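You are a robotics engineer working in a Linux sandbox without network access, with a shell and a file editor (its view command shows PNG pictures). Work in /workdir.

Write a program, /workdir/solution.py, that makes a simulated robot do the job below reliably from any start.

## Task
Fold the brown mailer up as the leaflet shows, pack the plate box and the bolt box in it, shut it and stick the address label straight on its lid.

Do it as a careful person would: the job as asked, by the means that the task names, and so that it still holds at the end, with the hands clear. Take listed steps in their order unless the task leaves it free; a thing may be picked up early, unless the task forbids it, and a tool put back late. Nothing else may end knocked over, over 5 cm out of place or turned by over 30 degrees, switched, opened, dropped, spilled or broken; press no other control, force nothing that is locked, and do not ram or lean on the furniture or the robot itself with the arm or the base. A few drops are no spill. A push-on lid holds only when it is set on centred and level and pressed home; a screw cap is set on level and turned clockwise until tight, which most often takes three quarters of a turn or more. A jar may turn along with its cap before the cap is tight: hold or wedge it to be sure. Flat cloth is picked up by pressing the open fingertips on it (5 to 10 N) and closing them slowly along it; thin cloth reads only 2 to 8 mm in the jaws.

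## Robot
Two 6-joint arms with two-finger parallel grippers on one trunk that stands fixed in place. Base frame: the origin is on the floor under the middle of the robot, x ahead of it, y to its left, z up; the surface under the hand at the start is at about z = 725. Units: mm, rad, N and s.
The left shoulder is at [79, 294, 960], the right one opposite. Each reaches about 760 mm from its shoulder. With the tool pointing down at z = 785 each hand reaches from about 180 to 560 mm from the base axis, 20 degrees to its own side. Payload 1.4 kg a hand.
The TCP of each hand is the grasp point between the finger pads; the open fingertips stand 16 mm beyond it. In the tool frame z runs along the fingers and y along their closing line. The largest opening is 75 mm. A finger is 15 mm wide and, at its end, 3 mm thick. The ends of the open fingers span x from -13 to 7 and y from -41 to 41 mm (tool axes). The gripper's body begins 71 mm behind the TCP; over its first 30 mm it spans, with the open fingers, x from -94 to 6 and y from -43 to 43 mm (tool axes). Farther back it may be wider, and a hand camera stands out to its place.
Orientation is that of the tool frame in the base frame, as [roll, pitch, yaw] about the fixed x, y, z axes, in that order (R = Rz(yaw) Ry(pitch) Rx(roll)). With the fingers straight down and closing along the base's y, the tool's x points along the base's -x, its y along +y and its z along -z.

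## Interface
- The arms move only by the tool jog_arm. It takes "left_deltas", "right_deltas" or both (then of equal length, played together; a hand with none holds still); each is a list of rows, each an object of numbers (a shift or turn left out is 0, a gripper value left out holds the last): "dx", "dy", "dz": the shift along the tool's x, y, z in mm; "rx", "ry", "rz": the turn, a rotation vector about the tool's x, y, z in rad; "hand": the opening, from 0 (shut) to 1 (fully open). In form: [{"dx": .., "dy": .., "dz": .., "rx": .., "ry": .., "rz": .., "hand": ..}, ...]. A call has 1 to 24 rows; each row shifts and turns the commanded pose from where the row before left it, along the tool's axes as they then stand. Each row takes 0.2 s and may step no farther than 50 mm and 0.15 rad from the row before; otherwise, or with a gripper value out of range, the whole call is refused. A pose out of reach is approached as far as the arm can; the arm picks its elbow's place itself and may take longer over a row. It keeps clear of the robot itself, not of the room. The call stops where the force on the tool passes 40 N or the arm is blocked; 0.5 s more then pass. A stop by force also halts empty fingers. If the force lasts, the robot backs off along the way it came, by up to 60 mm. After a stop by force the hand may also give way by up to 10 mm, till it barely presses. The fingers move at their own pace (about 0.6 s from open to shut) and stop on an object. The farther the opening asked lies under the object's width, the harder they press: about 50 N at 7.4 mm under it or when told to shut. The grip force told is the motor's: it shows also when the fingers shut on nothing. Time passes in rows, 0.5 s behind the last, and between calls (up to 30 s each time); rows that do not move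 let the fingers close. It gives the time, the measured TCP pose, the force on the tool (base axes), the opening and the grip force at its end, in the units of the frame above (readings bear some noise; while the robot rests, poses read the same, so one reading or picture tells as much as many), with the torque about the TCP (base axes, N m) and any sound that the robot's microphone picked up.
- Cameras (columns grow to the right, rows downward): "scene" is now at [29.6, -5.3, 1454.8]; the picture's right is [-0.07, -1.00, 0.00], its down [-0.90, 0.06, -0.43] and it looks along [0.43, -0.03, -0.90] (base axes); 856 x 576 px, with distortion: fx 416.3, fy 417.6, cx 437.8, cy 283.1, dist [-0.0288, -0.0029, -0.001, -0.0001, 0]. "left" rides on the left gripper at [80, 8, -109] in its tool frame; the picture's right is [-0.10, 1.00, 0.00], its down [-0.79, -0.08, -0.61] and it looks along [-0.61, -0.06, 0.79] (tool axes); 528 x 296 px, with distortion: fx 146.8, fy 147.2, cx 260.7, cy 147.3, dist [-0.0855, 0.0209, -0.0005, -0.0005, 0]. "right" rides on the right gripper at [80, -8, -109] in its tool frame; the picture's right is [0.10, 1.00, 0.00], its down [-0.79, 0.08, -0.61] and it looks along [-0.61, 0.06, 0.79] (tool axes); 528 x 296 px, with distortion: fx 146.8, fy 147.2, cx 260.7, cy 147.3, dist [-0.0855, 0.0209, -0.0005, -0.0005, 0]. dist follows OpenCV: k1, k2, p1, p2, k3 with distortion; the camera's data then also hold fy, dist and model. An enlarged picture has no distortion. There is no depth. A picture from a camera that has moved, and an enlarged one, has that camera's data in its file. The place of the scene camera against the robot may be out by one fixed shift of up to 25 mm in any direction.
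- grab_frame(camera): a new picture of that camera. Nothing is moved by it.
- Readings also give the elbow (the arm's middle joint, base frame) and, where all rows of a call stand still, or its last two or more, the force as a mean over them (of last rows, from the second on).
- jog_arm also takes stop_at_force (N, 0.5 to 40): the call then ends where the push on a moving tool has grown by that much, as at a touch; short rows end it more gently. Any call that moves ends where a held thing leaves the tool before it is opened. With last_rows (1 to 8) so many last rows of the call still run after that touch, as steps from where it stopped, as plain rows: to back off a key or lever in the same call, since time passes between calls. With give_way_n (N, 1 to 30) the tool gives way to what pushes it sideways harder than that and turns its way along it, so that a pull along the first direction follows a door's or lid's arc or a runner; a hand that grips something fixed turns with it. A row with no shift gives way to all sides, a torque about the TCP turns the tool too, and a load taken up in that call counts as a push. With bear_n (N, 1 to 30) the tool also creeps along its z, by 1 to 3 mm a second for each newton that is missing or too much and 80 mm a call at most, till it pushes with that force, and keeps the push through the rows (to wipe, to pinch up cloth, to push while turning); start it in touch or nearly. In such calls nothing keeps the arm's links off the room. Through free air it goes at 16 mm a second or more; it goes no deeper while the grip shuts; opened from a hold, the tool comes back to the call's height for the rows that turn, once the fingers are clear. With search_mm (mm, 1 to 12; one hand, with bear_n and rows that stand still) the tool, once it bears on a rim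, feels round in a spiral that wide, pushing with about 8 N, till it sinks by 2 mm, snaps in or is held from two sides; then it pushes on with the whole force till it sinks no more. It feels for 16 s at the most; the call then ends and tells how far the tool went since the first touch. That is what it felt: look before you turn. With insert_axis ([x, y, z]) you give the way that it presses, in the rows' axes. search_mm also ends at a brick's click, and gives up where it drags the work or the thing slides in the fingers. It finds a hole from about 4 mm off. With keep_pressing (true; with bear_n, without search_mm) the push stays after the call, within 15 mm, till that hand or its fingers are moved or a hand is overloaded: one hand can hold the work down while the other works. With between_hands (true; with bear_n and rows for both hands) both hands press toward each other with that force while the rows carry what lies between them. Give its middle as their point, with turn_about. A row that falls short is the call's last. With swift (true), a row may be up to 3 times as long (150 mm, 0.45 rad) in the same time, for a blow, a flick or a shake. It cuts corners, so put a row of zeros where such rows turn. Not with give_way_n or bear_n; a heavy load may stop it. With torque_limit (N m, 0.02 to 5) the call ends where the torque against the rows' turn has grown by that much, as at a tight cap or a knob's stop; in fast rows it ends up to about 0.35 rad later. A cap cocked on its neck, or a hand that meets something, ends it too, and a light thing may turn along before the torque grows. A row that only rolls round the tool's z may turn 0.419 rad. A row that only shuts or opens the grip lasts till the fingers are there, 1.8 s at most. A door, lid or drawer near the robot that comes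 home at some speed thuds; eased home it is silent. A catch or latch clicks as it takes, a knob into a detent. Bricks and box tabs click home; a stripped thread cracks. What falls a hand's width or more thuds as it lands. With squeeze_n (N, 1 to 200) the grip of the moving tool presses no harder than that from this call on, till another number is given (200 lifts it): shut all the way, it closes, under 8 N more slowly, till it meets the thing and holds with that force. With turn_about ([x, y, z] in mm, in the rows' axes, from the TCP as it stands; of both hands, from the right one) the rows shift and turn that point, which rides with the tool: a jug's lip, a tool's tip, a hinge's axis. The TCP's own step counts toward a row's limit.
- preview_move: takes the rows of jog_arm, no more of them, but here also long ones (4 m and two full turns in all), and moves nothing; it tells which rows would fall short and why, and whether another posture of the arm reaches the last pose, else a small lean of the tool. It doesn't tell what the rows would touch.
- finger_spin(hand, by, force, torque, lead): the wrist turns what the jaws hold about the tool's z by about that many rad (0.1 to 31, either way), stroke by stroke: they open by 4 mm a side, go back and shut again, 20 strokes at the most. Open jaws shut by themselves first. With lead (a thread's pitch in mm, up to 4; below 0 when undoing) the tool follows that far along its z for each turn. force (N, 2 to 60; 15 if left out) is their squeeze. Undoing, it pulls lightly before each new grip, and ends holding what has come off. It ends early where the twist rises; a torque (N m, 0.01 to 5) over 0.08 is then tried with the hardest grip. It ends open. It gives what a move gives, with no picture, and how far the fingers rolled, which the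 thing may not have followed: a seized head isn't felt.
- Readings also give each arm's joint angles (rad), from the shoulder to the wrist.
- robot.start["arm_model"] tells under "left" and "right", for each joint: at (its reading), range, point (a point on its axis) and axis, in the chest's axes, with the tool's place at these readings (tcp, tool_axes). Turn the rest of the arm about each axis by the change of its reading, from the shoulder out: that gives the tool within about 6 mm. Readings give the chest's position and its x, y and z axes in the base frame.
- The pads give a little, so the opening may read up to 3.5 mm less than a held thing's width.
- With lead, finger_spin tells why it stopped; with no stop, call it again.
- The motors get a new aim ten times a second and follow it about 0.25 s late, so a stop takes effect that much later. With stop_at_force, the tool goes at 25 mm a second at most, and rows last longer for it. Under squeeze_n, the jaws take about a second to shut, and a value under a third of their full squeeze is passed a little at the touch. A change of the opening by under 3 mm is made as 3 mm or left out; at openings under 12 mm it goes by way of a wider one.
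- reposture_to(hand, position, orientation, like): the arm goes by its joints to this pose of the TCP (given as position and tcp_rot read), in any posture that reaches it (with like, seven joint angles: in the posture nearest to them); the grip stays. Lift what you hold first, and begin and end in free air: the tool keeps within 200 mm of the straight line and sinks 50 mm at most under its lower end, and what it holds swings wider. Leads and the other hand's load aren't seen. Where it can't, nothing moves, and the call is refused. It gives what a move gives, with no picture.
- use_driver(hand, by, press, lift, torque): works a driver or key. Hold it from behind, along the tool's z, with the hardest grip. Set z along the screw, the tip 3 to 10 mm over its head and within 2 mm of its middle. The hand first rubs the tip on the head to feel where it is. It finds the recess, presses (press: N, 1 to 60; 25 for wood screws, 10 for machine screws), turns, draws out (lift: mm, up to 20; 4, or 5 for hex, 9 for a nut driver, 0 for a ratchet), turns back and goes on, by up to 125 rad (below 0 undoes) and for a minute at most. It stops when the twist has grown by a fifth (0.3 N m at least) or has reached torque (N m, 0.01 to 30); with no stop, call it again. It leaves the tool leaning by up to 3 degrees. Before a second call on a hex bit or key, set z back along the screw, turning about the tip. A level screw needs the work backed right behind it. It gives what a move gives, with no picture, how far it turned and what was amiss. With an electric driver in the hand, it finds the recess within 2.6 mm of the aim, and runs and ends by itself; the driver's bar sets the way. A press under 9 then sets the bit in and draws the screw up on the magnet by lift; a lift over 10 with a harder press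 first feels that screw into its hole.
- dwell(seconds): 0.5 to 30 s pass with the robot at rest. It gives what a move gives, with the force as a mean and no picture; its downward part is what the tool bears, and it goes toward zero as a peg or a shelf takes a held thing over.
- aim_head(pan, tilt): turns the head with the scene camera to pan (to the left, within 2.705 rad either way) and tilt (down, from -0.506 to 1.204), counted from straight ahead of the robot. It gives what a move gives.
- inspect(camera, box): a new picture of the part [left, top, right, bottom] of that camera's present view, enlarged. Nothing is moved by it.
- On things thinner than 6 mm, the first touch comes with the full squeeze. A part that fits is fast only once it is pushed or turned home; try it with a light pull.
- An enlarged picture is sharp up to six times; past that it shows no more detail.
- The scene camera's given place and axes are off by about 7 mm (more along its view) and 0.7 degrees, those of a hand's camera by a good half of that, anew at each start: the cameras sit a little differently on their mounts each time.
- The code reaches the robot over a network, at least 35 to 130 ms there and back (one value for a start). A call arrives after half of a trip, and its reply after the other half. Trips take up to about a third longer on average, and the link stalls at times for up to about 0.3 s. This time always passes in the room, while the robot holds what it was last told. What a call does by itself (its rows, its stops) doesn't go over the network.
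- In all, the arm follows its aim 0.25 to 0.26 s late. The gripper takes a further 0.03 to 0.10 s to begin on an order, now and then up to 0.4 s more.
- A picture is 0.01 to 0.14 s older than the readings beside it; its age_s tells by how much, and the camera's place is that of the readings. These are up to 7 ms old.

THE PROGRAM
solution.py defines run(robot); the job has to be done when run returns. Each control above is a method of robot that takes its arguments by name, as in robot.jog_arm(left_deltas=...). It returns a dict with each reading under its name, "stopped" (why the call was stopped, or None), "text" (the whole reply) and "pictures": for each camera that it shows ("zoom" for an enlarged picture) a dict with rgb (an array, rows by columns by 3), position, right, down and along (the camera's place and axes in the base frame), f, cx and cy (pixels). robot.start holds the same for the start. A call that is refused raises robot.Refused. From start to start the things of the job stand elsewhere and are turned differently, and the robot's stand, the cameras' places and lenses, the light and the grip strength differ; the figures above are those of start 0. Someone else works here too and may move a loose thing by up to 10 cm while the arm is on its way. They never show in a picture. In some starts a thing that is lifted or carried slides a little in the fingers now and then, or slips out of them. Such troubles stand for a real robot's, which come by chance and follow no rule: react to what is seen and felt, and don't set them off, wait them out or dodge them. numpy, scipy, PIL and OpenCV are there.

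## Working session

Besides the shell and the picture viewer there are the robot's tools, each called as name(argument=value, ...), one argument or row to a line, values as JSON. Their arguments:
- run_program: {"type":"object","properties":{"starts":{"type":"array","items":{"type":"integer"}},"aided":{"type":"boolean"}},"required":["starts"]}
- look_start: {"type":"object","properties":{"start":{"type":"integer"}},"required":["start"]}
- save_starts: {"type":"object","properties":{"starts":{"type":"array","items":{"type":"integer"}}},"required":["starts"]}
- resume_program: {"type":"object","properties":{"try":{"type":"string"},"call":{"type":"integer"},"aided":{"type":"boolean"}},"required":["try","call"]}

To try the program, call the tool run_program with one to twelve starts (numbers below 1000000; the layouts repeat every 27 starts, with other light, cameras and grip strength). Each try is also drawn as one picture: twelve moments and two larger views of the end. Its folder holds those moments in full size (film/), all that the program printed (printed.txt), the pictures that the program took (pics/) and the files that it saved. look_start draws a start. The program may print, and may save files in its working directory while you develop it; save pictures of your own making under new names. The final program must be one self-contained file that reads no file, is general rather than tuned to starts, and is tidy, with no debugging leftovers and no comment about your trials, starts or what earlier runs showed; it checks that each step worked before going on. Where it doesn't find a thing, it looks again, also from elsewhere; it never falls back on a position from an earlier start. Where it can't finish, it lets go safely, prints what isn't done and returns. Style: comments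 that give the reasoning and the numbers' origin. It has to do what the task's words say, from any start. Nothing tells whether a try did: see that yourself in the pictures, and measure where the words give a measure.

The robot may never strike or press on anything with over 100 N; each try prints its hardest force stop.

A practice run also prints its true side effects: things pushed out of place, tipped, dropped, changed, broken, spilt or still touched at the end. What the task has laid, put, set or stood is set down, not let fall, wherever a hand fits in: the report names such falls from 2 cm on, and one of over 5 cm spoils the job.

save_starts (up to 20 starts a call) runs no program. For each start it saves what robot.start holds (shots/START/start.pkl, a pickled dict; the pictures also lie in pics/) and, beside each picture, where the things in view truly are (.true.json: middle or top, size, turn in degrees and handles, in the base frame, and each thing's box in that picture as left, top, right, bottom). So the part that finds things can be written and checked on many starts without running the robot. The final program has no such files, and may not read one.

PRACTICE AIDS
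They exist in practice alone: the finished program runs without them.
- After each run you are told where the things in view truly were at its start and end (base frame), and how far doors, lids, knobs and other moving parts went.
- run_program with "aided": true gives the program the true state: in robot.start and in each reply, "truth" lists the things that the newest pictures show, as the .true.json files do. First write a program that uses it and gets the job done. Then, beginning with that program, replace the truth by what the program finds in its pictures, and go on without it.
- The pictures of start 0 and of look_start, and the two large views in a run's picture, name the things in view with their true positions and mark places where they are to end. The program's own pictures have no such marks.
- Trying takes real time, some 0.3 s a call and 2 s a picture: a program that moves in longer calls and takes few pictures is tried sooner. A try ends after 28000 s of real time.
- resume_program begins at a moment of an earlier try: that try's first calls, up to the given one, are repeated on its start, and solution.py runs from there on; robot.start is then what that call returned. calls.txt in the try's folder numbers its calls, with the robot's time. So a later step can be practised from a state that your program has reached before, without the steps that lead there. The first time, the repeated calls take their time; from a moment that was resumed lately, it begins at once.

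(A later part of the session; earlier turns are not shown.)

```bash
cd /workdir; cat src/o_fold.py; cat src/s_steps.py src/z_run.py
```

```text
    def track(self, hand, aims, stride=2, **options):
        """Plays pushes a few at a time, each time making up for how far the soft arm has fallen short.
        That is done along the push only: friction ties the finger to the card in the other ways."""
        bias = 0.0
        for k in range(0, len(aims), stride):
            part = aims[k:k + stride]
            self.play(hand, [a.moved(bias * unit(a.force), force=a.force) for a in part], **options)
            miss = part[-1].point - self.mailer.local(self.rig.tip(hand, part[-1].at))
            bias = np.clip(bias + 0.7 * miss @ unit(part[-1].force) * (not self.dry), -20, 20)
            self.trace(f"miss {miss} bias {bias:.0f}", hand)

    def pry(self, move, rolls):
        """Rolls the hand by each of `rolls` (degrees). The first hold on the edge is only as deep as the card
        is thick; once the flap stays up a little, the finger can take it again from lower down."""
        rig, hand, hinge, stand, inner, wide = self.rig, move.hand, move.hinge, move.stand, move.inner, move.wide
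        push, axis, outwards = -21 * UP, self.mailer.R @ np.cross(hinge.flat, hinge.raised), self.mailer.R @ hinge.flat
        done, shift = 0, 0.0

        def rolled(angle, opening, width, part=1.0):
            # The squeeze draws the inner fingertip towards the crease: pull against that.
            force = part * push - 4 * min(angle / 20, 1) * (opening < wide) * outwards
            return Aim(pivot.point, turn(axis * np.radians(angle)) @ pivot.R, opening, force, inner(width))
        self.travel(hand, stand.moved(25 * UP).placed(self.mailer))
        for _ in range(5):
            self.play(hand, [stand.moved(shift * hinge.flat + 8 * UP)], step=8)
            miss = (stand.point + shift * hinge.flat - self.mailer.local(rig.tip(hand, stand.at))) * (1 - UP)
            both = Aim(stand.tcp + move.R @ inner(0) + shift * hinge.flat + miss, move.R, wide, at=inner(0))
            self.play(hand, [both.moved(3 * UP), both, both.moved(0, force=-10 * UP)], step=8)
            for _ in range(2):
                rig.go({hand: rig.here(hand, inner(0.6 * wide)).moved(0, force=push)}, step=8)
            # A light squeeze alone would take the friction on the table for the edge.
            rig.go({hand: [rig.aims[hand].moved(0, move.length + 4, push - 4 * outwards)] * 2}, squeeze_n=200)
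            rig.go({hand: [rig.aims[hand].moved(0, move.length - 12, push)] * 2}, squeeze_n=12)
            # The opening tells how far inside the crease the inner fingertip stands, unless the outer one
            # has stood on the flap and slid along it.
            width = rig.opening(hand) if not self.dry else move.length + 7
            pivot, inside = rig.here(hand, inner(width)), width - move.length + 1
            shift += 3.5 if inside < -8 else np.clip(inside - move.inside + 2, -5, 2)
            roll = rolls[done] if inside > 3 else 1
            # The jaws may follow only as far as the rising edge comes nearer. Left to shut, they would
            # draw the inner fingertip onto the flap, which would lay it flat again.
            rig.go({hand: [rolled(a, width - (4 if a < 28 else 7.5), width) for a in np.linspace(0, roll, 8)]}, swing=0.06)
            # A flap that has come up presses on the finger.
            done += roll > 1 and (done > 0 or rig.squeeze(hand) > 1.5 or self.dry)
            self.trace(f"rolled from {width:.0f}", hand)
            rig.go({hand: [rolled(roll, wide, wide)] * 2}, squeeze_n=200)
            rig.go({hand: [rolled(a, wide, wide, 0.5) for a in np.linspace(roll, 1, 4)]}, swing=0.1)
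            self.let_go(hand, 14 if done < len(rolls) else 45)
            if done == len(rolls):
                return
        raise Blocked("the flap does not come up")

    def start_flap(self, name, moves, rolls=(26, 44)):
        """Pries the named flap in one of the given ways, while the other hand holds the base."""
        move = moves[self.arrange(*[move.work for move in moves])]
        self.hold(OTHER[move.hand], BASE, lambda x, y: abs(x + 40 * SIDE[move.hand]) + abs(y), move.work[move.hand], force=15)
        self.pry(move, rolls)
        self.let_go(OTHER[move.hand])
        self.angles[name] = 18
        self.pried.add(name)
        self.park()
        self.review(sweep(name, 0, 40))

    def fold_front(self):
        if self.bent("front") < 30:
            self.start_flap("front", [Pry(hand, crease("front", {}, x=SIDE[hand] * 45), 62, vec(-SIDE[hand], 0, 0), 35) for hand in HANDS])
        moves = [FrontFold(hand, self.bent("front")) for hand in HANDS]
        move = moves[self.arrange(*[move.work for move in moves])]
        hand = move.hand
        self.travel(hand, move.entry[0].placed(self.mailer))
        self.hold(OTHER[hand], BASE, lambda x, y: abs(x + SIDE[hand] * 30) + 2 * y, move.work[hand], move.shapes, force=22)
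        self.play(hand, move.entry, step=10)
        self.track(hand, move.arc, step=10)
        self.rig.wait(8)
        self.trace("over", hand)
        self.play(hand, move.out, step=15)
        self.angles["front"] = 81
        self.let_go(OTHER[hand])

    def fold_back(self, hand):
        move = BackFold(hand, self.angles)
        grip = move.grip
        if move.flat:
            self.start_flap(f"{hand} wing", [move.pry])
        self.arrange(move.work)
        self.travel(hand, move.entry[0].placed(self.mailer))
        self.hold(OTHER[hand], BASE, lambda x, y: abs(x) - 2 * y, move.first[::2], [{"back": a} for a in (70, 86)])
        self.play(hand, move.entry, step=10)
        self.play(hand, move.pinch[:-1], step=10)
        self.play(hand, move.pinch[-1:] * 3, squeeze_n=12)
        self.trace("pinched", hand)
        self.track(hand, move.first, step=12)
        self.trace("up", hand)
        # The lid would come down on a hand that stands on the base, so that hand moves to the side flap.
        self.play(hand, [grip(a) for a in (74, 64, 54, 44)], step=20)
        self.let_go(OTHER[hand], 70)
        self.angles["back"] = 44
        self.hold(OTHER[hand], FLAPS[OTHER[hand]], lambda x, y: abs(x), move.second[::2], [{"back": a} for a in (90, 110, 125, move.over)])
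        self.track(hand, move.second, step=12)
        self.rig.wait(8)
        self.trace("over", hand)
        self.play(hand, [grip(a) for a in np.linspace(move.over, 82, 7)], step=20)
        self.play(hand, [grip(82).moved(0, 30)] * 2, squeeze_n=200)
        self.play(hand, [grip(82).moved(-60 * grip(82).R[:, 2], 30)], step=15)
        self.angles.update({"back": 81, f"{hand} wing": 5})
        self.let_go(OTHER[hand])

    def pusher(self, hand, stations):
        """Aims for a shut fingertip at each station (point, push, the card's shape there; mailer frame).
        Of all chains of attitudes, it takes the one that keeps best clear of card, things and joint limits."""
        rig, R = self.rig, self.mailer.R @ ATTITUDES
        other, costs = rig.balls(OTHER[hand]), []
        for k, (point, push, shape) in enumerate(stations):
            tree = cKDTree(np.vstack([self.mailer(card_points(shape)), *self.things.values()]))
            # Neither edge of the triangular finger may pass through the card.
            edges = np.vstack([R @ edge for edge in (vec(0, 0, -1), unit(vec(-1, 0, -1)))])
            crossed = Card(self.mailer, shape).cast(self.mailer(point), edges).min(1).reshape(2, -1).min(0) < 100
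            cost = np.where(crossed, np.inf, 0.0)
            # The first station must also be open to a hand that comes in along its fingers.
            for back in (0,) if k else (0, 25, 55):
                tcp = self.mailer(point) - np.einsum("nij,nj->ni", R, leading(ATTITUDES, push)) - back * R[..., 2]
                margin = rig.margin(hand, tcp, R)
                cost += np.where(margin > 0.08, (40 * np.maximum(0.35 - margin, 0)) ** 2, np.inf)
                good = np.isfinite(cost)
                centres, radii = balls = arm_balls(rig.arms[hand], tcp[good], R[good], 0)
                free = np.minimum(tree.query(centres, distance_upper_bound=70)[0], centres[..., 2] - self.table) - radii
                # The farther a part is from the fingertip, the less sure its place.
                need = np.minimum(0.35 * (np.linalg.norm(centres - self.mailer(point), axis=-1) - 10), 25)
                cost[good] += (np.maximum(need - free, 0) ** 2 * 8 / (np.maximum(need, 0) + 3)).max(1) + np.maximum(45 - gap(balls, other), 0) ** 2
            costs.append(cost)
        chain, total = cheapest_chain(costs, SWING_COST)
        self.note(f"pusher cost {total:.0f}", *[f"{np.degrees(np.arctan2(*R[1::-1, 2])):.0f}/{np.degrees(np.arccos(-R[2, 2])):.0f}/{np.degrees(np.arctan2(*R[1::-1, 0])):.0f}" for R in ATTITUDES[chain]])
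        return [Aim(point, R, 0, push, leading(R, push)) for (point, push, _), R in zip(stations, ATTITUDES[chain])]

    def push_flap(self, hand, name, over, rest, spot, force, seconds=5):
        """Pushes the standing flap `name` to the angle `over` by a finger on `spot` (panel, x, y), keeps it
        there till the crease has set, and backs out. It should spring back to `rest`."""
        start = self.angles.get(name, 0)
        way = np.sign(over - start)

        def station(angle, behind, force):
            shape = {**self.angles, name: angle}
            point, normal = outside(shape, *spot, behind if way > 0 else -behind - CARD)
            return point, way * force * normal, shape
        angles = np.linspace(start + 5 * way, over, int(abs(over - start) / 14) + 2)
        first, *arc = self.pusher(hand, [station(start, 18, 1e-3)] + [station(a, 0, force) for a in angles])
        clear = first.moved(-55 * first.R[:, 2])
        self.approach(hand, clear)
        self.play(hand, [first], step=15)
        self.track(hand, arc, 3, step=12)
        self.rig.wait(seconds)
        self.play(hand, [a.moved(0) for a in arc[::-1]] + [first, clear], step=25)
        self.angles[name] = rest
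        self.trace("done", hand)

    def fold_ear(self, hand, wall):
        name, holds = f"{hand} {wall} ear", self.holding
        if not holds:
            self.hold(OTHER[hand], FLAPS[OTHER[hand]], lambda x, y: abs(x), force=20)
        self.push_flap(hand, name, 158, 90, (name, SIDE[hand] * 149, 86 if wall == "back" else -86), 1.0)

    def right_wall(self, hand, wall):
        spot = (f"{hand} wing", SIDE[hand] * 128, 195) if wall == "back" else ("front", SIDE[hand] * 70, -108)
        self.push_flap(hand, wall, 96, 79, spot, 1.0 if wall == "back" else 3.0, 1)

    def flatten_wing(self, hand):
        name = f"{hand} wing"
        self.push_flap(hand, name, -15, 0, (name, SIDE[hand] * 135, 195), 1.2, 4)

    def roll_side(self, hand):
        move = SideRoll(hand, self.bent(f"{hand} outer"), self.bent(f"{hand} top", f"{hand} inner"))
        rig, root = self.rig, move.root
        self.travel(hand, move.entry[0].placed(self.mailer))
        if not self.holding:
            self.hold(OTHER[hand], BASE, lambda x, y: abs(x + 50 * SIDE[hand]) + abs(y), move.work[hand], [move.shape(90, 90)], force=20)
        self.look()
        self.play(hand, move.entry, step=10)
        self.track(hand, move.lift, 4, step=12)
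        self.trace("lifted", hand)
        self.track(hand, move.bend, step=10)
        # The inner wall passes the ears only while the outer one stands within 84 to 91 degrees.
        for shift in np.outer((0, 3, -3, 6, -6), root.flat):
            bias = np.zeros(3)
            for aim in move.close[:-3]:
                for _ in range(3):
                    self.play(hand, [aim.moved(bias + shift, force=aim.force)], step=6)
                    miss = aim.point + shift - self.mailer.local(rig.tip(hand, fingertip(aim.R, root.flat, rig.opening(hand))))
                    bias = np.clip(bias + 0.8 * miss * (1, 0, 0.6) * (not self.dry), (-15, 0, -5), (15, 0, 8))
                    if abs(miss[0]) < 1.6 and miss[2] > -4:
                        break
                if miss[2] < -8:
                    self.trace(f"jam {miss}", hand)
                    break
            else:
                break
        self.play(hand, [a.moved(bias * (1, 0, 0) + shift, force=a.force) for a in move.close[-3:]], step=6)
        return move

    def latch_side(self, move, latched):
        """Rolling the hand about its palm works as a cam, and brings the tabs over their slots."""
        rig, hand = self.rig, move.hand
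        x, y = self.mailer.local(rig.tip(hand, PALM))[0], move.palm[1]

        def press(roll, force, squeeze, opening=0):
            """The hand sinks as the wall gives, so the force is fed forward from where it has got to."""
            palm = np.clip(self.mailer.local(rig.tip(hand, PALM)), (x, y - 9, 0), (x, y + 5, np.inf))
            aim = Aim(palm, move.attitude(roll), opening, -force * UP, PALM).placed(self.mailer)
            if rig.margin(hand, *rig.arms[hand].command(aim)) > 0.02 or roll < 10:
                try:
                    rig.go({hand: [aim] * 3}, step=8, swing=0.04, squeeze_n=squeeze)
                except Blocked as reason:
                    # From about 28 N on the robot takes a press on the wall for a blocked arm.
                    if "blocked" not in str(reason):
                        raise
            return palm[2] - self.mailer.local(rig.tip(hand, PALM))[2]
        press(0, 8, 35, 13)
        for force, squeeze in ((22, 24), (22, 32), (25, 24), (25, 32)):
            for part in (0.5, 0.8, 1, 1, 1, 1):
                if latched() or press(7, part * force, 9) < 2.5 and part == 1:
                    break
            # Outer wall, ears and inner wall read 9 mm or more.
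            if rig.opening(hand) < 7.5 and not latched() and not self.dry:
                raise Blocked("the side wall is not between the fingers")
            for roll in (3, 9, 14, 19, 23, 27):
                if not latched():
                    press(roll, force, squeeze)
        self.trace(f"latch {roll} {force} clicks {rig.clicks}", hand)
        rig.clicks += self.dry
        if not latched():
            raise Blocked("the tabs do not click")
        press(3, 20, 200, 22)
        # The hand stays on the finished wall, to hold the box and to move it.
        self.release()
        press(3, 14, 200, 4)
        press(8, 14, 200, 4)
        self.holding = hand

    def close_side(self, hand):
        """The tabs' click is the proof of a locked wall; its folds hide each other from the camera."""
        clicks = self.rig.clicks

        def latched():
            if self.rig.clicks > clicks:
                self.locked.add(hand)
                self.angles.update(locked_shape([hand]))
            return hand in self.locked
        try:
            self.latch_side(self.roll_side(hand), latched)
        finally:
            latched()

    def release(self):
        """Takes the hand that holds the mailer off it."""
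        rig, hand = self.rig, self.holding
        if not hand:
            return
        aim = rig.aims[hand]
        if np.array_equal(aim.at, PALM):
            # The fingers reach deep down both faces of the wall, so they leave it in their own plane.
            here = rig.here(hand, PALM)
            up = unit(UP - here.R[:, 1] * here.R[2, 1])
            rig.go({hand: [here.moved(0, 32, aim.force)] * 3 + [here.moved(0, 32), here.moved(25 * up, 32)]}, step=8)
        elif aim.opening == 0:
            rig.go({hand: [aim.moved(0)] + [aim.moved(0, 24)] * 2}, step=8)
        self.let_go(hand, 70)
        self.travel(hand, self.home(hand))

    # ------------------------------------------------------------ the steps and their checks

    def recover(self):
        """Opens the hands a little, backs them out along their fingers and upwards, and parks them."""
        for tries_left in (2, 1, 0):
            try:
                for hand in sorted(HANDS, key=lambda h: h == self.holding):
                    here = self.rig.here(hand).moved(0, min(self.rig.opening(hand) + 14, OPEN))
                    ways = [[here.moved(-back * here.R[:, 2]), here.moved(up * UP - back * here.R[:, 2])]
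                            for back, up in ((35, 45), (35, 15), (10, 45), (0, 30))]
                    if here.point[2] < self.table + 260 and np.linalg.norm(here.point - self.home(hand).point) > 40:
                        way = max(ways, key=lambda way: min(self.reach(hand, way), 0.03))
                        self.rig.go({hand: [here] * 3 + way}, step=12, squeeze_n=200)
                self.holding = None
                self.park()
                return
            except Blocked as reason:
                self.note(f"BLOCKED recover: {reason}")
                if not tries_left:
                    raise GiveUp("an arm is stuck") from None

    def review(self, *doubts, place=(6, 2)):
        """Measures the mailer anew, and searches for it if it is not where it was."""
        before = self.mailer, self.angles
        matched = self.look(*doubts, place=place)
        if matched < 0.6:
            self.release()
            self.park()
            options = [(matched, self.mailer, self.angles)]
            for shapes in itertools.product(*[(shapes[0], shapes[len(shapes) // 2], shapes[-1]) for shapes in doubts[:1]]):
                self.mailer, self.angles = before[0], {**before[1], **dict(*shapes)}
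                self.mailer = self.search(self.view("scene"))[0]
                options.append((self.look(*doubts, place=(15, 4)), self.mailer, self.angles))
                if options[-1][0] > 0.7:
                    break
            _, self.mailer, self.angles = max(options, key=lambda option: option[0])

    def ensure(self, what, done, step, *doubts, tries=4):
        """Takes `step` till a look at the mailer shows that it is `done`."""
        for count in range(tries + 1):
            if done():
                return
            if count == tries:
                raise GiveUp(what)
            self.begun(what, count)
            try:
                step()
                self.park()
            except Blocked as reason:
                self.note(f"BLOCKED {what}: {reason}")
                self.trace("blocked", "left")
                self.recover()
            self.review(*doubts)

    def persist(self, step):
        """Takes up a step again if a move between its checked parts was stopped. What is done is not redone."""
        for _ in range(3):
            try:
                return step()
            except Blocked as reason:
                self.note(f"BLOCKED step: {reason}")
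                trouble = str(reason)
                self.recover()
        raise GiveUp(trouble)

    def finish(self):
        """Leaves the hands clear."""
        try:
            self.release()
            self.park()
        except Blocked:
            with contextlib.suppress(GiveUp):
                self.recover()

    def begun(self, what, count):
        pass

    def get_ready(self):
        for seed in (1, 2, 3):
            self.park()
            self.find_mailer()
            self.note_room()
            if self.calibrate(seed):
                self.look()
                self.note_room()
                return
        raise GiveUp("the hands' cameras do not show the mailer")

    def note_room(self):
        view = self.view("scene")
        self.edge, self.things["leaflet"] = locate_edge(view, self.table), locate_leaflet(view, self.table)
        self.survey(list(SIZES))
        self.park()

    def within(self, low, high, crease):
        return lambda: low <= self.bent(crease) <= high

    def fold_walls(self):
        # The inner side walls can be pried only while nothing else stands in the hand's way.
        # A slight rise would spring back, and the look cannot tell it from none; so it goes by feel.
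        for hand in HANDS:
            inner = f"{hand} inner"
            pries = [Pry(hand, crease(inner, {}), 61, way * AWAY, lean) for lean in (22, 40) for way in (1, -1)]
            self.ensure(f"the {hand} side does not come off the table", lambda: inner in self.pried, lambda: self.start_flap(inner, pries, [44]))
        self.ensure("the front wall does not stand", self.within(66, 110, "front"), self.fold_front, sweep("front", 0, 100, 10), tries=5)
        moves = [BackFold(hand, self.angles) for hand in HANDS]
        hand = max(moves, key=lambda move: min(self.best_place(work)[0] for work in (move.pry.work, move.work))).hand
        self.ensure("the back wall does not stand", self.within(66, 110, "back"), lambda: self.fold_back(hand), sweep("back", 0, 100, 10),
                    sweep(f"{hand} wing", -20, 40), *[sweep(f"{side} back ear", -40, 20) for side in HANDS], tries=5)

    def fold_side(self, hand):
        if hand in self.locked:
            return
        move, wing = SideRoll(hand), f"{hand} wing"
        self.arrange(together(move.work, move.ear, self.handle() or move.stand))
        for wall in ("back", "front"):
            ear = f"{hand} {wall} ear"
            self.ensure(f"the {ear} is not folded in", self.within(72, 115, ear), lambda: self.fold_ear(hand, wall),
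                        sweep(ear, -40, 120), sweep(wall, 60, 100, 10), sweep(wing, -20, 60))
        for wall in ("back", "front"):
            self.ensure(f"the {wall} wall has sunk", self.within(73, 115, wall), lambda: self.right_wall(hand, wall), sweep(wall, 60, 100, 10), sweep(wing, -20, 60))
        self.ensure(f"the {wing} is in the way", self.within(-40, 14, wing), lambda: self.flatten_wing(hand), sweep(wing, -20, 60))
        if not self.handle():
            self.release()
        self.ensure(f"the {hand} side wall is not locked", lambda: hand in self.locked, lambda: self.close_side(hand),
                    [move.shape(up, over) for up, over in ((0, 20), (25, 40), (50, 40), (50, 70), (50, 100), (70, 140))],
                    *[sweep(wall, 70, 100, 10) for wall in ("back", "front")])

    def pack_boxes(self):
        for name in ("plate box", "bolt box"):
            self.ensure(f"the {name} is not packed", lambda: self.stowed(name), lambda: self.pack(name), tries=5)

    def shut(self):
        """Shuts the box at a place where the label can be laid on it too."""
        for hand in HANDS:
            wing = f"{hand} wing"
            self.ensure(f"the {wing} is not folded in", self.within(78, 110, wing), lambda: self.fold_wing(hand), sweep(wing, -20, 120))
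        shutting = together(TuckFold(self.angles).work, LidFold({**self.angles, "tuck": 68}).work, {"right": [front_grip()]})
        self.arrange(*[together(shutting, grip.work) for grip in self.label_grips()])
        self.ensure("the tuck is not folded", lambda: self.bent("tuck") > 50, self.fold_tuck, sweep("lid", -30, 30, 10), sweep("tuck", 0, 100))
        self.ensure("the lid is not shut", lambda: self.bent("lid") > 70, self.fold_lid, sweep("lid", 0, 90, 10))
        self.press_lid()

    def press_lid(self):
        self.ensure("the lid does not stay shut", lambda: self.bent("lid") > 86, lambda: self.dab([vec(0, -35, 64)], 11), sweep("lid", 60, 90, 10))

    def label(self):
        self.ensure("the label is not on the lid", self.labelled, self.stick_label, tries=5)
        label, pressed = self.blocks["label"], []
        spots = [self.mailer.local(label(x, y, 0)) for y in (25, 0, -25) for x in (-30, 0, 30)]
        self.ensure("the label is not pressed on", lambda: pressed, lambda: pressed.append(self.dab(spots, 11)), sweep("lid", 70, 90, 10))
        self.press_lid()
        self.survey(["label"])
        # Straight, to a careful eye, is within 5 degrees.
        if abs(wrap(self.blocks["label"].yaw - self.mailer.yaw)) > 5:
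            raise GiveUp("the label does not lie straight")


def run(robot):
    job = Job(robot)
    steps = {"find the mailer": job.get_ready, "raise front and back wall": job.fold_walls,
             "fold the left side": lambda: job.fold_side("left"), "fold the right side": lambda: job.fold_side("right"),
             "pack the boxes": job.pack_boxes, "shut the box": job.shut, "stick the label on": job.label}
    for count, step in enumerate(steps.values()):
        try:
            job.persist(step)
        except GiveUp as reason:
            print(f"Stopped because {reason}. Not done: {', '.join(list(steps)[count:])}.")
            break
    job.finish()
```

```bash
cd /workdir; cat src/p_pack.py src/q_shut.py src/r_label.py
```

```text
    # ------------------------------------------------------------ packing

    def remember(self, name, block):
        """Notes where a thing is. What lies in or on the mailer is in nothing's way."""
        self.blocks[name] = block
        self.things.pop(name, None)
        if not self.contains(block):
            self.things[name] = block.points()
            if name == "label":
                self.things["feeder"] = Block(block(0, FEEDER_BEHIND, -FEEDER[2] / 2), block.R, FEEDER).points()

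    def contains(self, block):
        return (np.abs(self.mailer.local(block.centre)[:2]) < (100, 60)).all()

    def sight(self, names, camera="scene"):
        """Looks for the named things. Gives those that the camera does not show."""
        missing, card = [], Card(self.mailer, self.angles)
        view = self.view(camera, hidden_by=card) if names else None
        for name in names:
            block = locate_thing(view, name, self.table + FEEDER[2] * (name == "label"))
            if block is None:
                missing.append(name)
                continue
            if self.contains(block):
                # There it lies on the mailer's floor or lid, and so elsewhere on the same line of sight.
                z = self.table + (LABEL_SPOT[2] if name == "label" else CARD + block.size[2] / 2)
                block = Block(view.on_level(view.project(block.centre), z)[0], block.R, block.size)
            if camera == "scene":
                block = fit_block(self.view(camera, block.points(), card), name, block, (5, 5, 0, 0, 0, 3), (6, 4, 3, 2, 2))[0]
            if name not in self.blocks or np.linalg.norm(block.centre - self.blocks[name].centre) > 4:
                self.note(f"sight {name} {camera} {block.centre} {block.yaw:.1f} local {self.mailer.local(block.centre)} {wrap(2 * (block.yaw - self.mailer.yaw)) / 2:.1f}")
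            self.remember(name, block)
        return missing

    def survey(self, names):
        """Finds the named things, moving the arms out of the camera's way as need be."""
        for aside in (400, 120, 560):
            for hand in {"right" if name == "label" else "left" for name in names} - {self.holding}:
                self.travel(hand, self.home(hand, aside))
            names = self.sight(names)
            if not names:
                return
        for name in names:
            if name not in self.blocks or not self.peep(name):
                raise GiveUp(f"the {name} is not to be seen")

    def peep(self, name):
        """Looks with a hand's camera round where a thing was last seen; the standing lid may hide it."""
        hand = "right" if name == "label" else "left"
        if hand == self.holding:
            self.release()
        tree, upright = self.obstacles(), ATTITUDES[ATTITUDES[:, 2, 2] < -0.85]
        for shift in ((0, 0), (60, 0), (-60, 0), (0, 80), (0, -80)):
            aims = [Aim(self.blocks[name].centre + vec(*shift, height), R, OPEN) for R in upright for height in (90, 140)]
            room = np.minimum(self.clearance(hand, aims, tree), 200 * self.rig.margin(hand, *stack(aims)))
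            if room.max() > 15:
                self.travel(hand, aims[np.argmax(np.minimum(room, 30) - [30 * aim.R[2, 2] for aim in aims])])
                self.rig.wait(0.5)
                if not self.sight([name], hand):
                    return True
        return False

    def shove(self, name, shift):
        """Draws a box along by a fingertip on its top."""
        block = self.blocks[name]
        cloud, top = self.things.pop(name, None), block(0, 0, block.size[2] / 2)
        tree, parts = self.obstacles(), np.linspace(0, 1, int(np.linalg.norm(shift) / 25) + 2)
        way = lambda R, parts: [Aim(top + part * shift, R, 0, at=fingertip(R, UP, -2)) for part in parts]

        def room(R):
            aims = way(R, (0, 1))
            aims += [aims[0].moved(45 * UP), aims[1].moved(30 * UP)]
            return min(100 * self.reach("left", aims), self.clearance("left", aims, tree).min() + 8, 20) - 15 * R[2, 2]
        aims = way(max(ATTITUDES[ATTITUDES[:, 2, 2] < -0.6], key=room), parts)
        self.note(f"shove {name} {shift} room {room(aims[0].R):.0f}")
        if cloud is not None:
            self.things[name] = cloud
        self.travel("left", aims[0].moved(45 * UP))
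        self.draw({"left": aims})
        self.remember(name, Block(block.centre + shift, block.R, block.size))

    def fetch(self, name):
        """Draws a box that cannot be gripped where it lies to a free place, about 400 mm from the arm's foot."""
        cloud, centre = self.things.pop(name), self.blocks[name].centre
        tree, self.things[name] = self.obstacles(), cloud

        def worth(shift):
            free = [min(tree.query(cloud[::3] + part * shift)[0].min(), 60) for part in (0.1, 0.3, 0.5, 0.7, 1)]
            off = abs(np.linalg.norm((centre + shift - self.rig.arms["left"].foot)[:2]) - 400)
            return 10 * min(*free, 15) + 2 * free[-1] - off - 5 * max(self.edge + 15 - cloud[:, 0].min() - shift[0], 0)
        self.shove(name, max((length * vec(cos(a), sin(a), 0) for length in (50, 90, 130) for a in range(0, 360, 20)), key=worth))

    def choose_grip(self, name):
        """The left hand's grip (an aim in the box's own axes) and the box's turn in the mailer that leave
        most room, and the room that the grip has on the table."""
        block, best, cloud = self.blocks[name], (-np.inf,), self.things.pop(name)
        tree, way = self.obstacles(), lowering(name)
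        for lean, end, along in itertools.product(range(-40, 41, 10), (0, 180), (-20, -10, 0, 10, 20)):
            grip = box_grip(name, lean, end, along)
            picks = [grip.placed(block).moved(up * UP) for up in (0, 60)]
            room = min(self.clearance("left", picks, tree, table=False).min(), 100 * self.reach("left", picks))
            for flip in (0, 180):
                puts = [grip.placed(Block(place.centre, place.R @ yawed(flip), place.size)).moved(0, block.size[1] + 4) for place in way]
                rooms = room, self.room("left", puts, ("lid", "tuck", "left wing", "right wing")), 4 * self.room("left", puts, PANELS) + 20
                score = sum(min(r, 25) + 4 * min(r - 10, 0) for r in rooms) - 0.2 * abs(along) - 0.15 * abs(lean)
                if score > best[0]:
                    best = score, grip, yawed(flip), room, rooms, (lean, end, along, flip)
        self.note("grip", name, best[5], np.array(best[4]))
        self.things[name] = cloud
        return best[1:4]

    def pick(self, name):
        """Grips the box where it lies. Gives it as a block in the tool's frame, and its turn in the mailer."""
        rig, fetched = self.rig, 0
        for _ in range(6):
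            self.survey([name])
            if self.contains(self.blocks[name]):
                raise Blocked(f"the {name} is in the mailer")
            block, (grip, flip, room) = self.blocks[name], self.choose_grip(name)
            if room < 8 - 4 * fetched:
                self.fetch(name)
                fetched += 1
                continue
            self.travel("left", grip.placed(block).moved(50 * UP))
            mend = rig.settle("left", grip.placed(block).moved(50 * UP))
            view = self.view("left")
            seen, matched, _ = fit_block(view, name, block, (8, 8, 0, 0, 0, 4))
            self.note(f"hover {(seen.centre - block.centre) * 10} {seen.yaw - block.yaw:.1f} share {matched:.2f}")
            self.seen_block(view, seen)
            # Otherwise it has been moved since the scene camera saw it.
            if matched > 0.7:
                break
        else:
            raise Blocked(f"the {name} cannot be gripped")
        rig.go({"left": [mend(grip.placed(seen).moved(up * UP)) for up in (20, 0)]}, step=10)
        rig.go({"left": [rig.aims["left"].moved(0, 0)] * 6}, squeeze_n=20)
        self.trace("gripped", "left")
        p, R = rig.pose("left")
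        held = Block((seen.centre - p) @ R * (1, 0, 1), grip.R.T, seen.size)
        self.check_grip(held)
        del self.things[name]
        return held, flip

    def check_grip(self, held):
        # The pads give, so the opening reads up to 3.5 mm less than the box's width (task sheet).
        if abs(self.rig.opening("left") - held.size[1] + 1) > 5:
            raise Blocked("the box is not between the fingers")

    def put_in(self, name, held, flip):
        rig, way = self.rig, lowering(name)
        carrying = lambda place: Aim(place.centre, place.R @ flip @ held.R.T, 0, at=held.centre)
        rig.go({"left": rig.aims["left"].moved(30 * UP)}, step=10)
        self.check_grip(held)
        self.carry("left", held, carrying(way[0]).moved(15 * UP))
        self.check_grip(held)
        # It may have slid and turned between the fingers.
        p, R = rig.pose("left")
        view = self.view("left")
        seen, matched, _ = fit_block(view, name, Block(p + R @ held.centre, R @ held.R, held.size), (12, 1, 4, 1, 6, 1), (20, 12, 8, 5, 3, 2, 2))
        self.note(f"held {held.centre * 10} {(seen.centre - p) @ R * 10} {np.degrees(rotvec(held.R.T @ R.T @ seen.R))} share {matched:.2f}")
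        self.seen_block(view, seen)
        if matched > 0.7:
            held = Block((held.centre + ((seen.centre - p) @ R - held.centre) * 0.8) * (1, 0, 1), R.T @ seen.R, held.size)
        aims = [carrying(place).placed(self.mailer) for place in way]
        mend = rig.settle("left", aims[1])
        rig.go({"left": [mend(aim) for aim in aims[2:]]}, step=5)
        self.check_grip(held)
        self.trace(f"down {self.mailer.local(rig.tip('left', held.centre))}", "left")
        rig.go({"left": [rig.aims["left"].moved(0, held.size[1] + 6)] * 3}, squeeze_n=200)
        last = rig.aims["left"]
        rig.go({"left": [last.moved(25 * last.R @ held.R[:, 2]), mend(aims[0]).moved(0, last.opening)]}, step=10)
        self.packed.add(name)

    def pack(self, name):
        rig, way = self.rig, lowering(name)
        self.arrange(*[{"left": [box_grip(name, lean, end, 0).placed(place) for place in way[::2]]} for lean in (-20, 0, 20) for end in (0, 180)])
        if self.contains(self.blocks[name]):
            self.hold_front()
            self.shove(name, self.mailer(way[-1].centre * (1, 1.2, 0)) - self.blocks[name](0, 0, 0) * (1 - UP) - self.table * UP)
            self.packed.add(name)
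            return
        self.release()
        held, flip = self.pick(name)
        origin = rig.aims["left"]
        try:
            self.put_in(name, held, flip)
        except Blocked:
            # A box that is still in the hand goes back to where it lay.
            if abs(rig.opening("left") - held.size[1] + 1) < 4:
                rig.go({"left": rig.here("left").moved(50 * UP)}, step=10)
                self.carry("left", held, origin.moved(30 * UP).placed(self.mailer.inverse()))
                rig.go({"left": origin}, step=8)
            raise

    def stowed(self, name):
        """Whether the box lies in the mailer, clear of where wings, tuck and second box have to go."""
        if self.sight([name]) or self.dry:
            # The walls may hide it; then it counts that it was let go inside.
            return name in self.packed
        points = self.mailer.local(self.blocks[name].points())
        return np.abs(points[:, 0]).max() < 94 and points[:, 1].max() < 66 and points[:, 1].min() > (5 if name == "plate box" else -54)

    def carry(self, hand, held, goal):
        self.rig.arms[hand].load = np.array([(*p, 5) for p in held.points(20)])
        try:
            self.approach(hand, goal)
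        finally:
            self.rig.arms[hand].load = np.zeros((0, 4))

    def seen_block(self, view, block):
        pass

    # ------------------------------------------------------------ shutting

    def hold_front(self):
        """The right hand pinches the front wall and presses it down."""
        if self.holding:
            return
        grip = front_grip()
        self.approach("right", grip.moved(55 * UP))
        self.play("right", [grip], step=12)
        self.play("right", [grip.moved(0, 0)] * 4, squeeze_n=30)
        self.rig.go({"right": self.rig.here("right").moved(0, 0, -14 * UP)}, step=8, squeeze_n=200)
        self.holding = "right"

    def fold_wing(self, hand):
        rig = self.rig
        self.arrange(WingFold(hand, self.angles).work)
        self.release()
        move = WingFold(hand, self.angles)
        grip = lambda *a: move.grip(*a).placed(self.mailer)
        self.approach(hand, move.grip(move.first, 40, 55))
        mend = rig.settle(hand, grip(move.first, 40))
        rig.go({hand: [mend(grip(move.first))] * 3}, squeeze_n=200)
        self.trace("pinched", hand)
        rig.go({hand: [mend(grip(a)) for a in np.linspace(move.first, move.over, 20)]}, swing=0.14)
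        rig.wait(5)
        self.trace("over", hand)
        rig.go({hand: [grip(a) for a in np.linspace(move.over, 88, 8)] + [grip(88, 36)] * 2 + [grip(88, 36, 55)]}, swing=0.14)
        self.angles[f"{hand} wing"] = 86

    def fold_tuck(self):
        self.hold_front()
        move = TuckFold(self.angles)
        self.travel("left", move.entry[0].placed(self.mailer))
        self.play("left", move.entry[1:], step=15)
        self.play("left", move.arc[:1] * 3, squeeze_n=200)
        self.trace("pinched", "left")
        self.play("left", move.arc, step=30, swing=0.09)
        self.rig.wait(7)
        self.trace("over", "left")
        self.play("left", move.forward, step=20)
        self.rig.wait(3)
        self.play("left", move.out, step=15)
        self.angles = {**self.angles, "lid": -2, "tuck": 68}

    def fold_lid(self):
        self.hold_front()
        move = LidFold(dict(self.angles))
        self.travel("left", move.entry.placed(self.mailer))
        self.play("left", move.bend, step=10)
        self.angles.update({"lid": 10, "tuck": move.BENT})
        self.trace("bent", "left")
        self.release()
        self.track("left", move.carry, 3, step=12)
        self.trace("carried", "left")
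        self.play("left", move.roll, swing=0.08)
        self.trace("rolled", "left")
        self.track("left", move.press, step=8)
        self.play("left", [move.pressing(90, 90, 62, force) for force in (8, 8, 14, 14)])
        self.rig.wait(5)
        self.trace(f"pressed {self.mailer.local(self.rig.tip('left', self.rig.aims['left'].at))}", "left")
        self.angles.update({"lid": 90, "tuck": 90})
        self.let_go("left", 110)

    def trace(self, tag, hand):
        pass

    # ------------------------------------------------------------ labelling

    def label_grips(self):
        """The right hand's best grips on the label where it lies."""
        feeder, options = Frame(self.blocks["label"].centre, self.blocks["label"].yaw), []
        tree = cKDTree(np.vstack([cloud for name, cloud in self.things.items() if name != "label"]))
        for corner, lean, flip in itertools.product((1, -1), range(-45, 46, 15), (0, 180)):
            grip = LabelGrip(corner, lean, flip)
            aims = [a.placed(feeder) for a in (*grip.hooking(), *grip.peeling())]
            room = min(100 * self.reach("right", aims), self.clearance("right", aims, tree).min() + 16)
            # A corner from which the label would not peel comes last.
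            options.append((min(room, 15) - 0.05 * abs(lean - 20 * corner) - 6 * self.peels.count(corner), grip))
        options.sort(key=lambda option: -option[0])
        self.note("label grips", *[f"{s:.0f}:{g.corner}/{g.lean}/{g.flip}" for s, g in options[:6]])
        return [grip for score, grip in options if score > options[0][0] - 5]

    def take_label(self, grip):
        rig, hand, block = self.rig, "right", self.blocks["label"]
        feeder = Frame(block.centre, block.yaw)
        hover, *hook = grip.hooking()
        self.travel(hand, hover.placed(feeder))
        mend = rig.settle(hand, hover.placed(feeder))
        view = self.view(hand)
        seen, matched, whole = fit_block(view, "label", block, (8, 8, 2, 0, 0, 4))
        self.note(f"hover {(seen.centre - block.centre) * 10} {seen.yaw - block.yaw:.1f} share {matched:.2f} {whole:.2f}")
        self.seen_block(view, seen)
        if matched < 0.7:
            raise Blocked("the label has been moved")
        feeder = Frame(seen.centre, seen.yaw)
        self.peels.append(grip.corner)
        rig.go({hand: [mend(a.placed(feeder)) for a in hook]}, step=5)
        self.trace("hooked", hand)
        rig.go({hand: [mend(grip.pinching(PEEL, w).placed(feeder)) for w in np.r_[np.linspace(hover.opening, 0, 8), 0, 0]]}, squeeze_n=200)
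        self.trace("pinched", hand)
        for aim in grip.peeling():
            rig.go({hand: mend(aim.placed(feeder))}, step=4)
            # A label that holds on keeps the soft arm back.
            self.note(f"peel lag {feeder.local(rig.tip(hand, aim.at)) - aim.point}")
            if np.linalg.norm(rig.tip(hand, aim.at) - feeder(aim.point)) > 22:
                rig.go({hand: [mend(grip.pinching(PEEL, w).placed(feeder)) for w in (0, 20, 20)]}, step=6)
                raise Blocked("the label does not peel")
        self.trace("peeled", hand)
        del self.things["label"]

    def dab(self, points, force):
        """Presses on each of the points (mailer frame) with a shut fingertip of the left hand. It draws
        towards the front as it does so: a push the other way lets the tuck jump out."""
        rig, options = self.rig, [[Aim(p, R, 0, at=fingertip(R, UP, -2)).placed(self.mailer) for p in points] for R in ATTITUDES if R[2, 2] < -0.85]
        aims = max(options, key=lambda aims: min(self.reach("left", [a.moved(up * UP) for a in aims for up in (0, 50)]), 0.3) - 0.3 * aims[0].R[2, 2])
        self.approach("left", aims[0].moved(35 * UP).placed(self.mailer.inverse()))
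        mend, push = rig.settle("left", aims[0].moved(15 * UP)), self.mailer.R @ vec(0, -2.5, -force)
        for aim in map(mend, aims):
            rig.go({"left": [aim.moved(12 * UP), aim, aim.moved(0, force=-6 * UP)] + [aim.moved(0, force=push)] * 3 + [aim, aim.moved(12 * UP)]}, step=10)
        self.let_go("left", 35)

    def lay_label(self, grip):
        rig, hand, spot = self.rig, "right", Frame(self.mailer(LABEL_SPOT), self.mailer.yaw)
        hover, *lay = [a.placed(spot) for a in grip.laying()]
        held = grip.held()
        self.carry(hand, held, grip.laying()[0].moved(LABEL_SPOT + 25 * UP))
        mend = rig.settle(hand, hover)
        p, R = rig.pose(hand)
        block = Block(p + R @ held.centre, R @ held.R, held.size)
        view = self.view("scene", block.points())
        seen, matched, whole = fit_block(view, "label", block, (8, 8, 1, 2, 2, 8))
        self.note(f"held {(seen.centre - block.centre) @ block.R * 10} {np.degrees(rotvec(block.R.T @ seen.R)) * 10} share {matched:.2f} {whole:.2f}")
        self.seen_block(view, seen)
        if whole < 0.3:
            if not self.sight(["label"]) and np.linalg.norm(self.blocks["label"].centre - block.centre) > 100:
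                raise Blocked("the label is not in the hand")
            seen = block
        # Slide and turn the hand in the label's plane till the label lies as planned.
        slip = Frame((seen.centre - block.centre) @ block.R * (1 - UP), np.degrees(rotvec(block.R.T @ seen.R))[2])
        undo = Frame(-slip.origin @ slip.R, -slip.yaw)
        aims = [mend(a.placed(undo).placed(spot)) for a in grip.laying() + [grip.pinching(SLOPE, 20)]]
        rig.go({hand: aims[0]})
        self.trace("hover", hand)
        rig.go({hand: aims[1:5]}, step=4)
        self.trace("laid", hand)
        rig.go({hand: [aims[-1]] * 3})
        self.trace("open", hand)
        rig.go({hand: [aims[-1].moved(a.point - aims[4].point) for a in aims[5:7]]}, step=5)
        self.trace("away", hand)

    def stick_label(self):
        self.survey(["label"])
        grips = self.label_grips()
        grip = grips[self.arrange(*[grip.work for grip in grips])]
        self.take_label(grip)
        self.lay_label(grip)

    def labelled(self):
        self.survey(["label"])
        return self.contains(self.blocks["label"])
```

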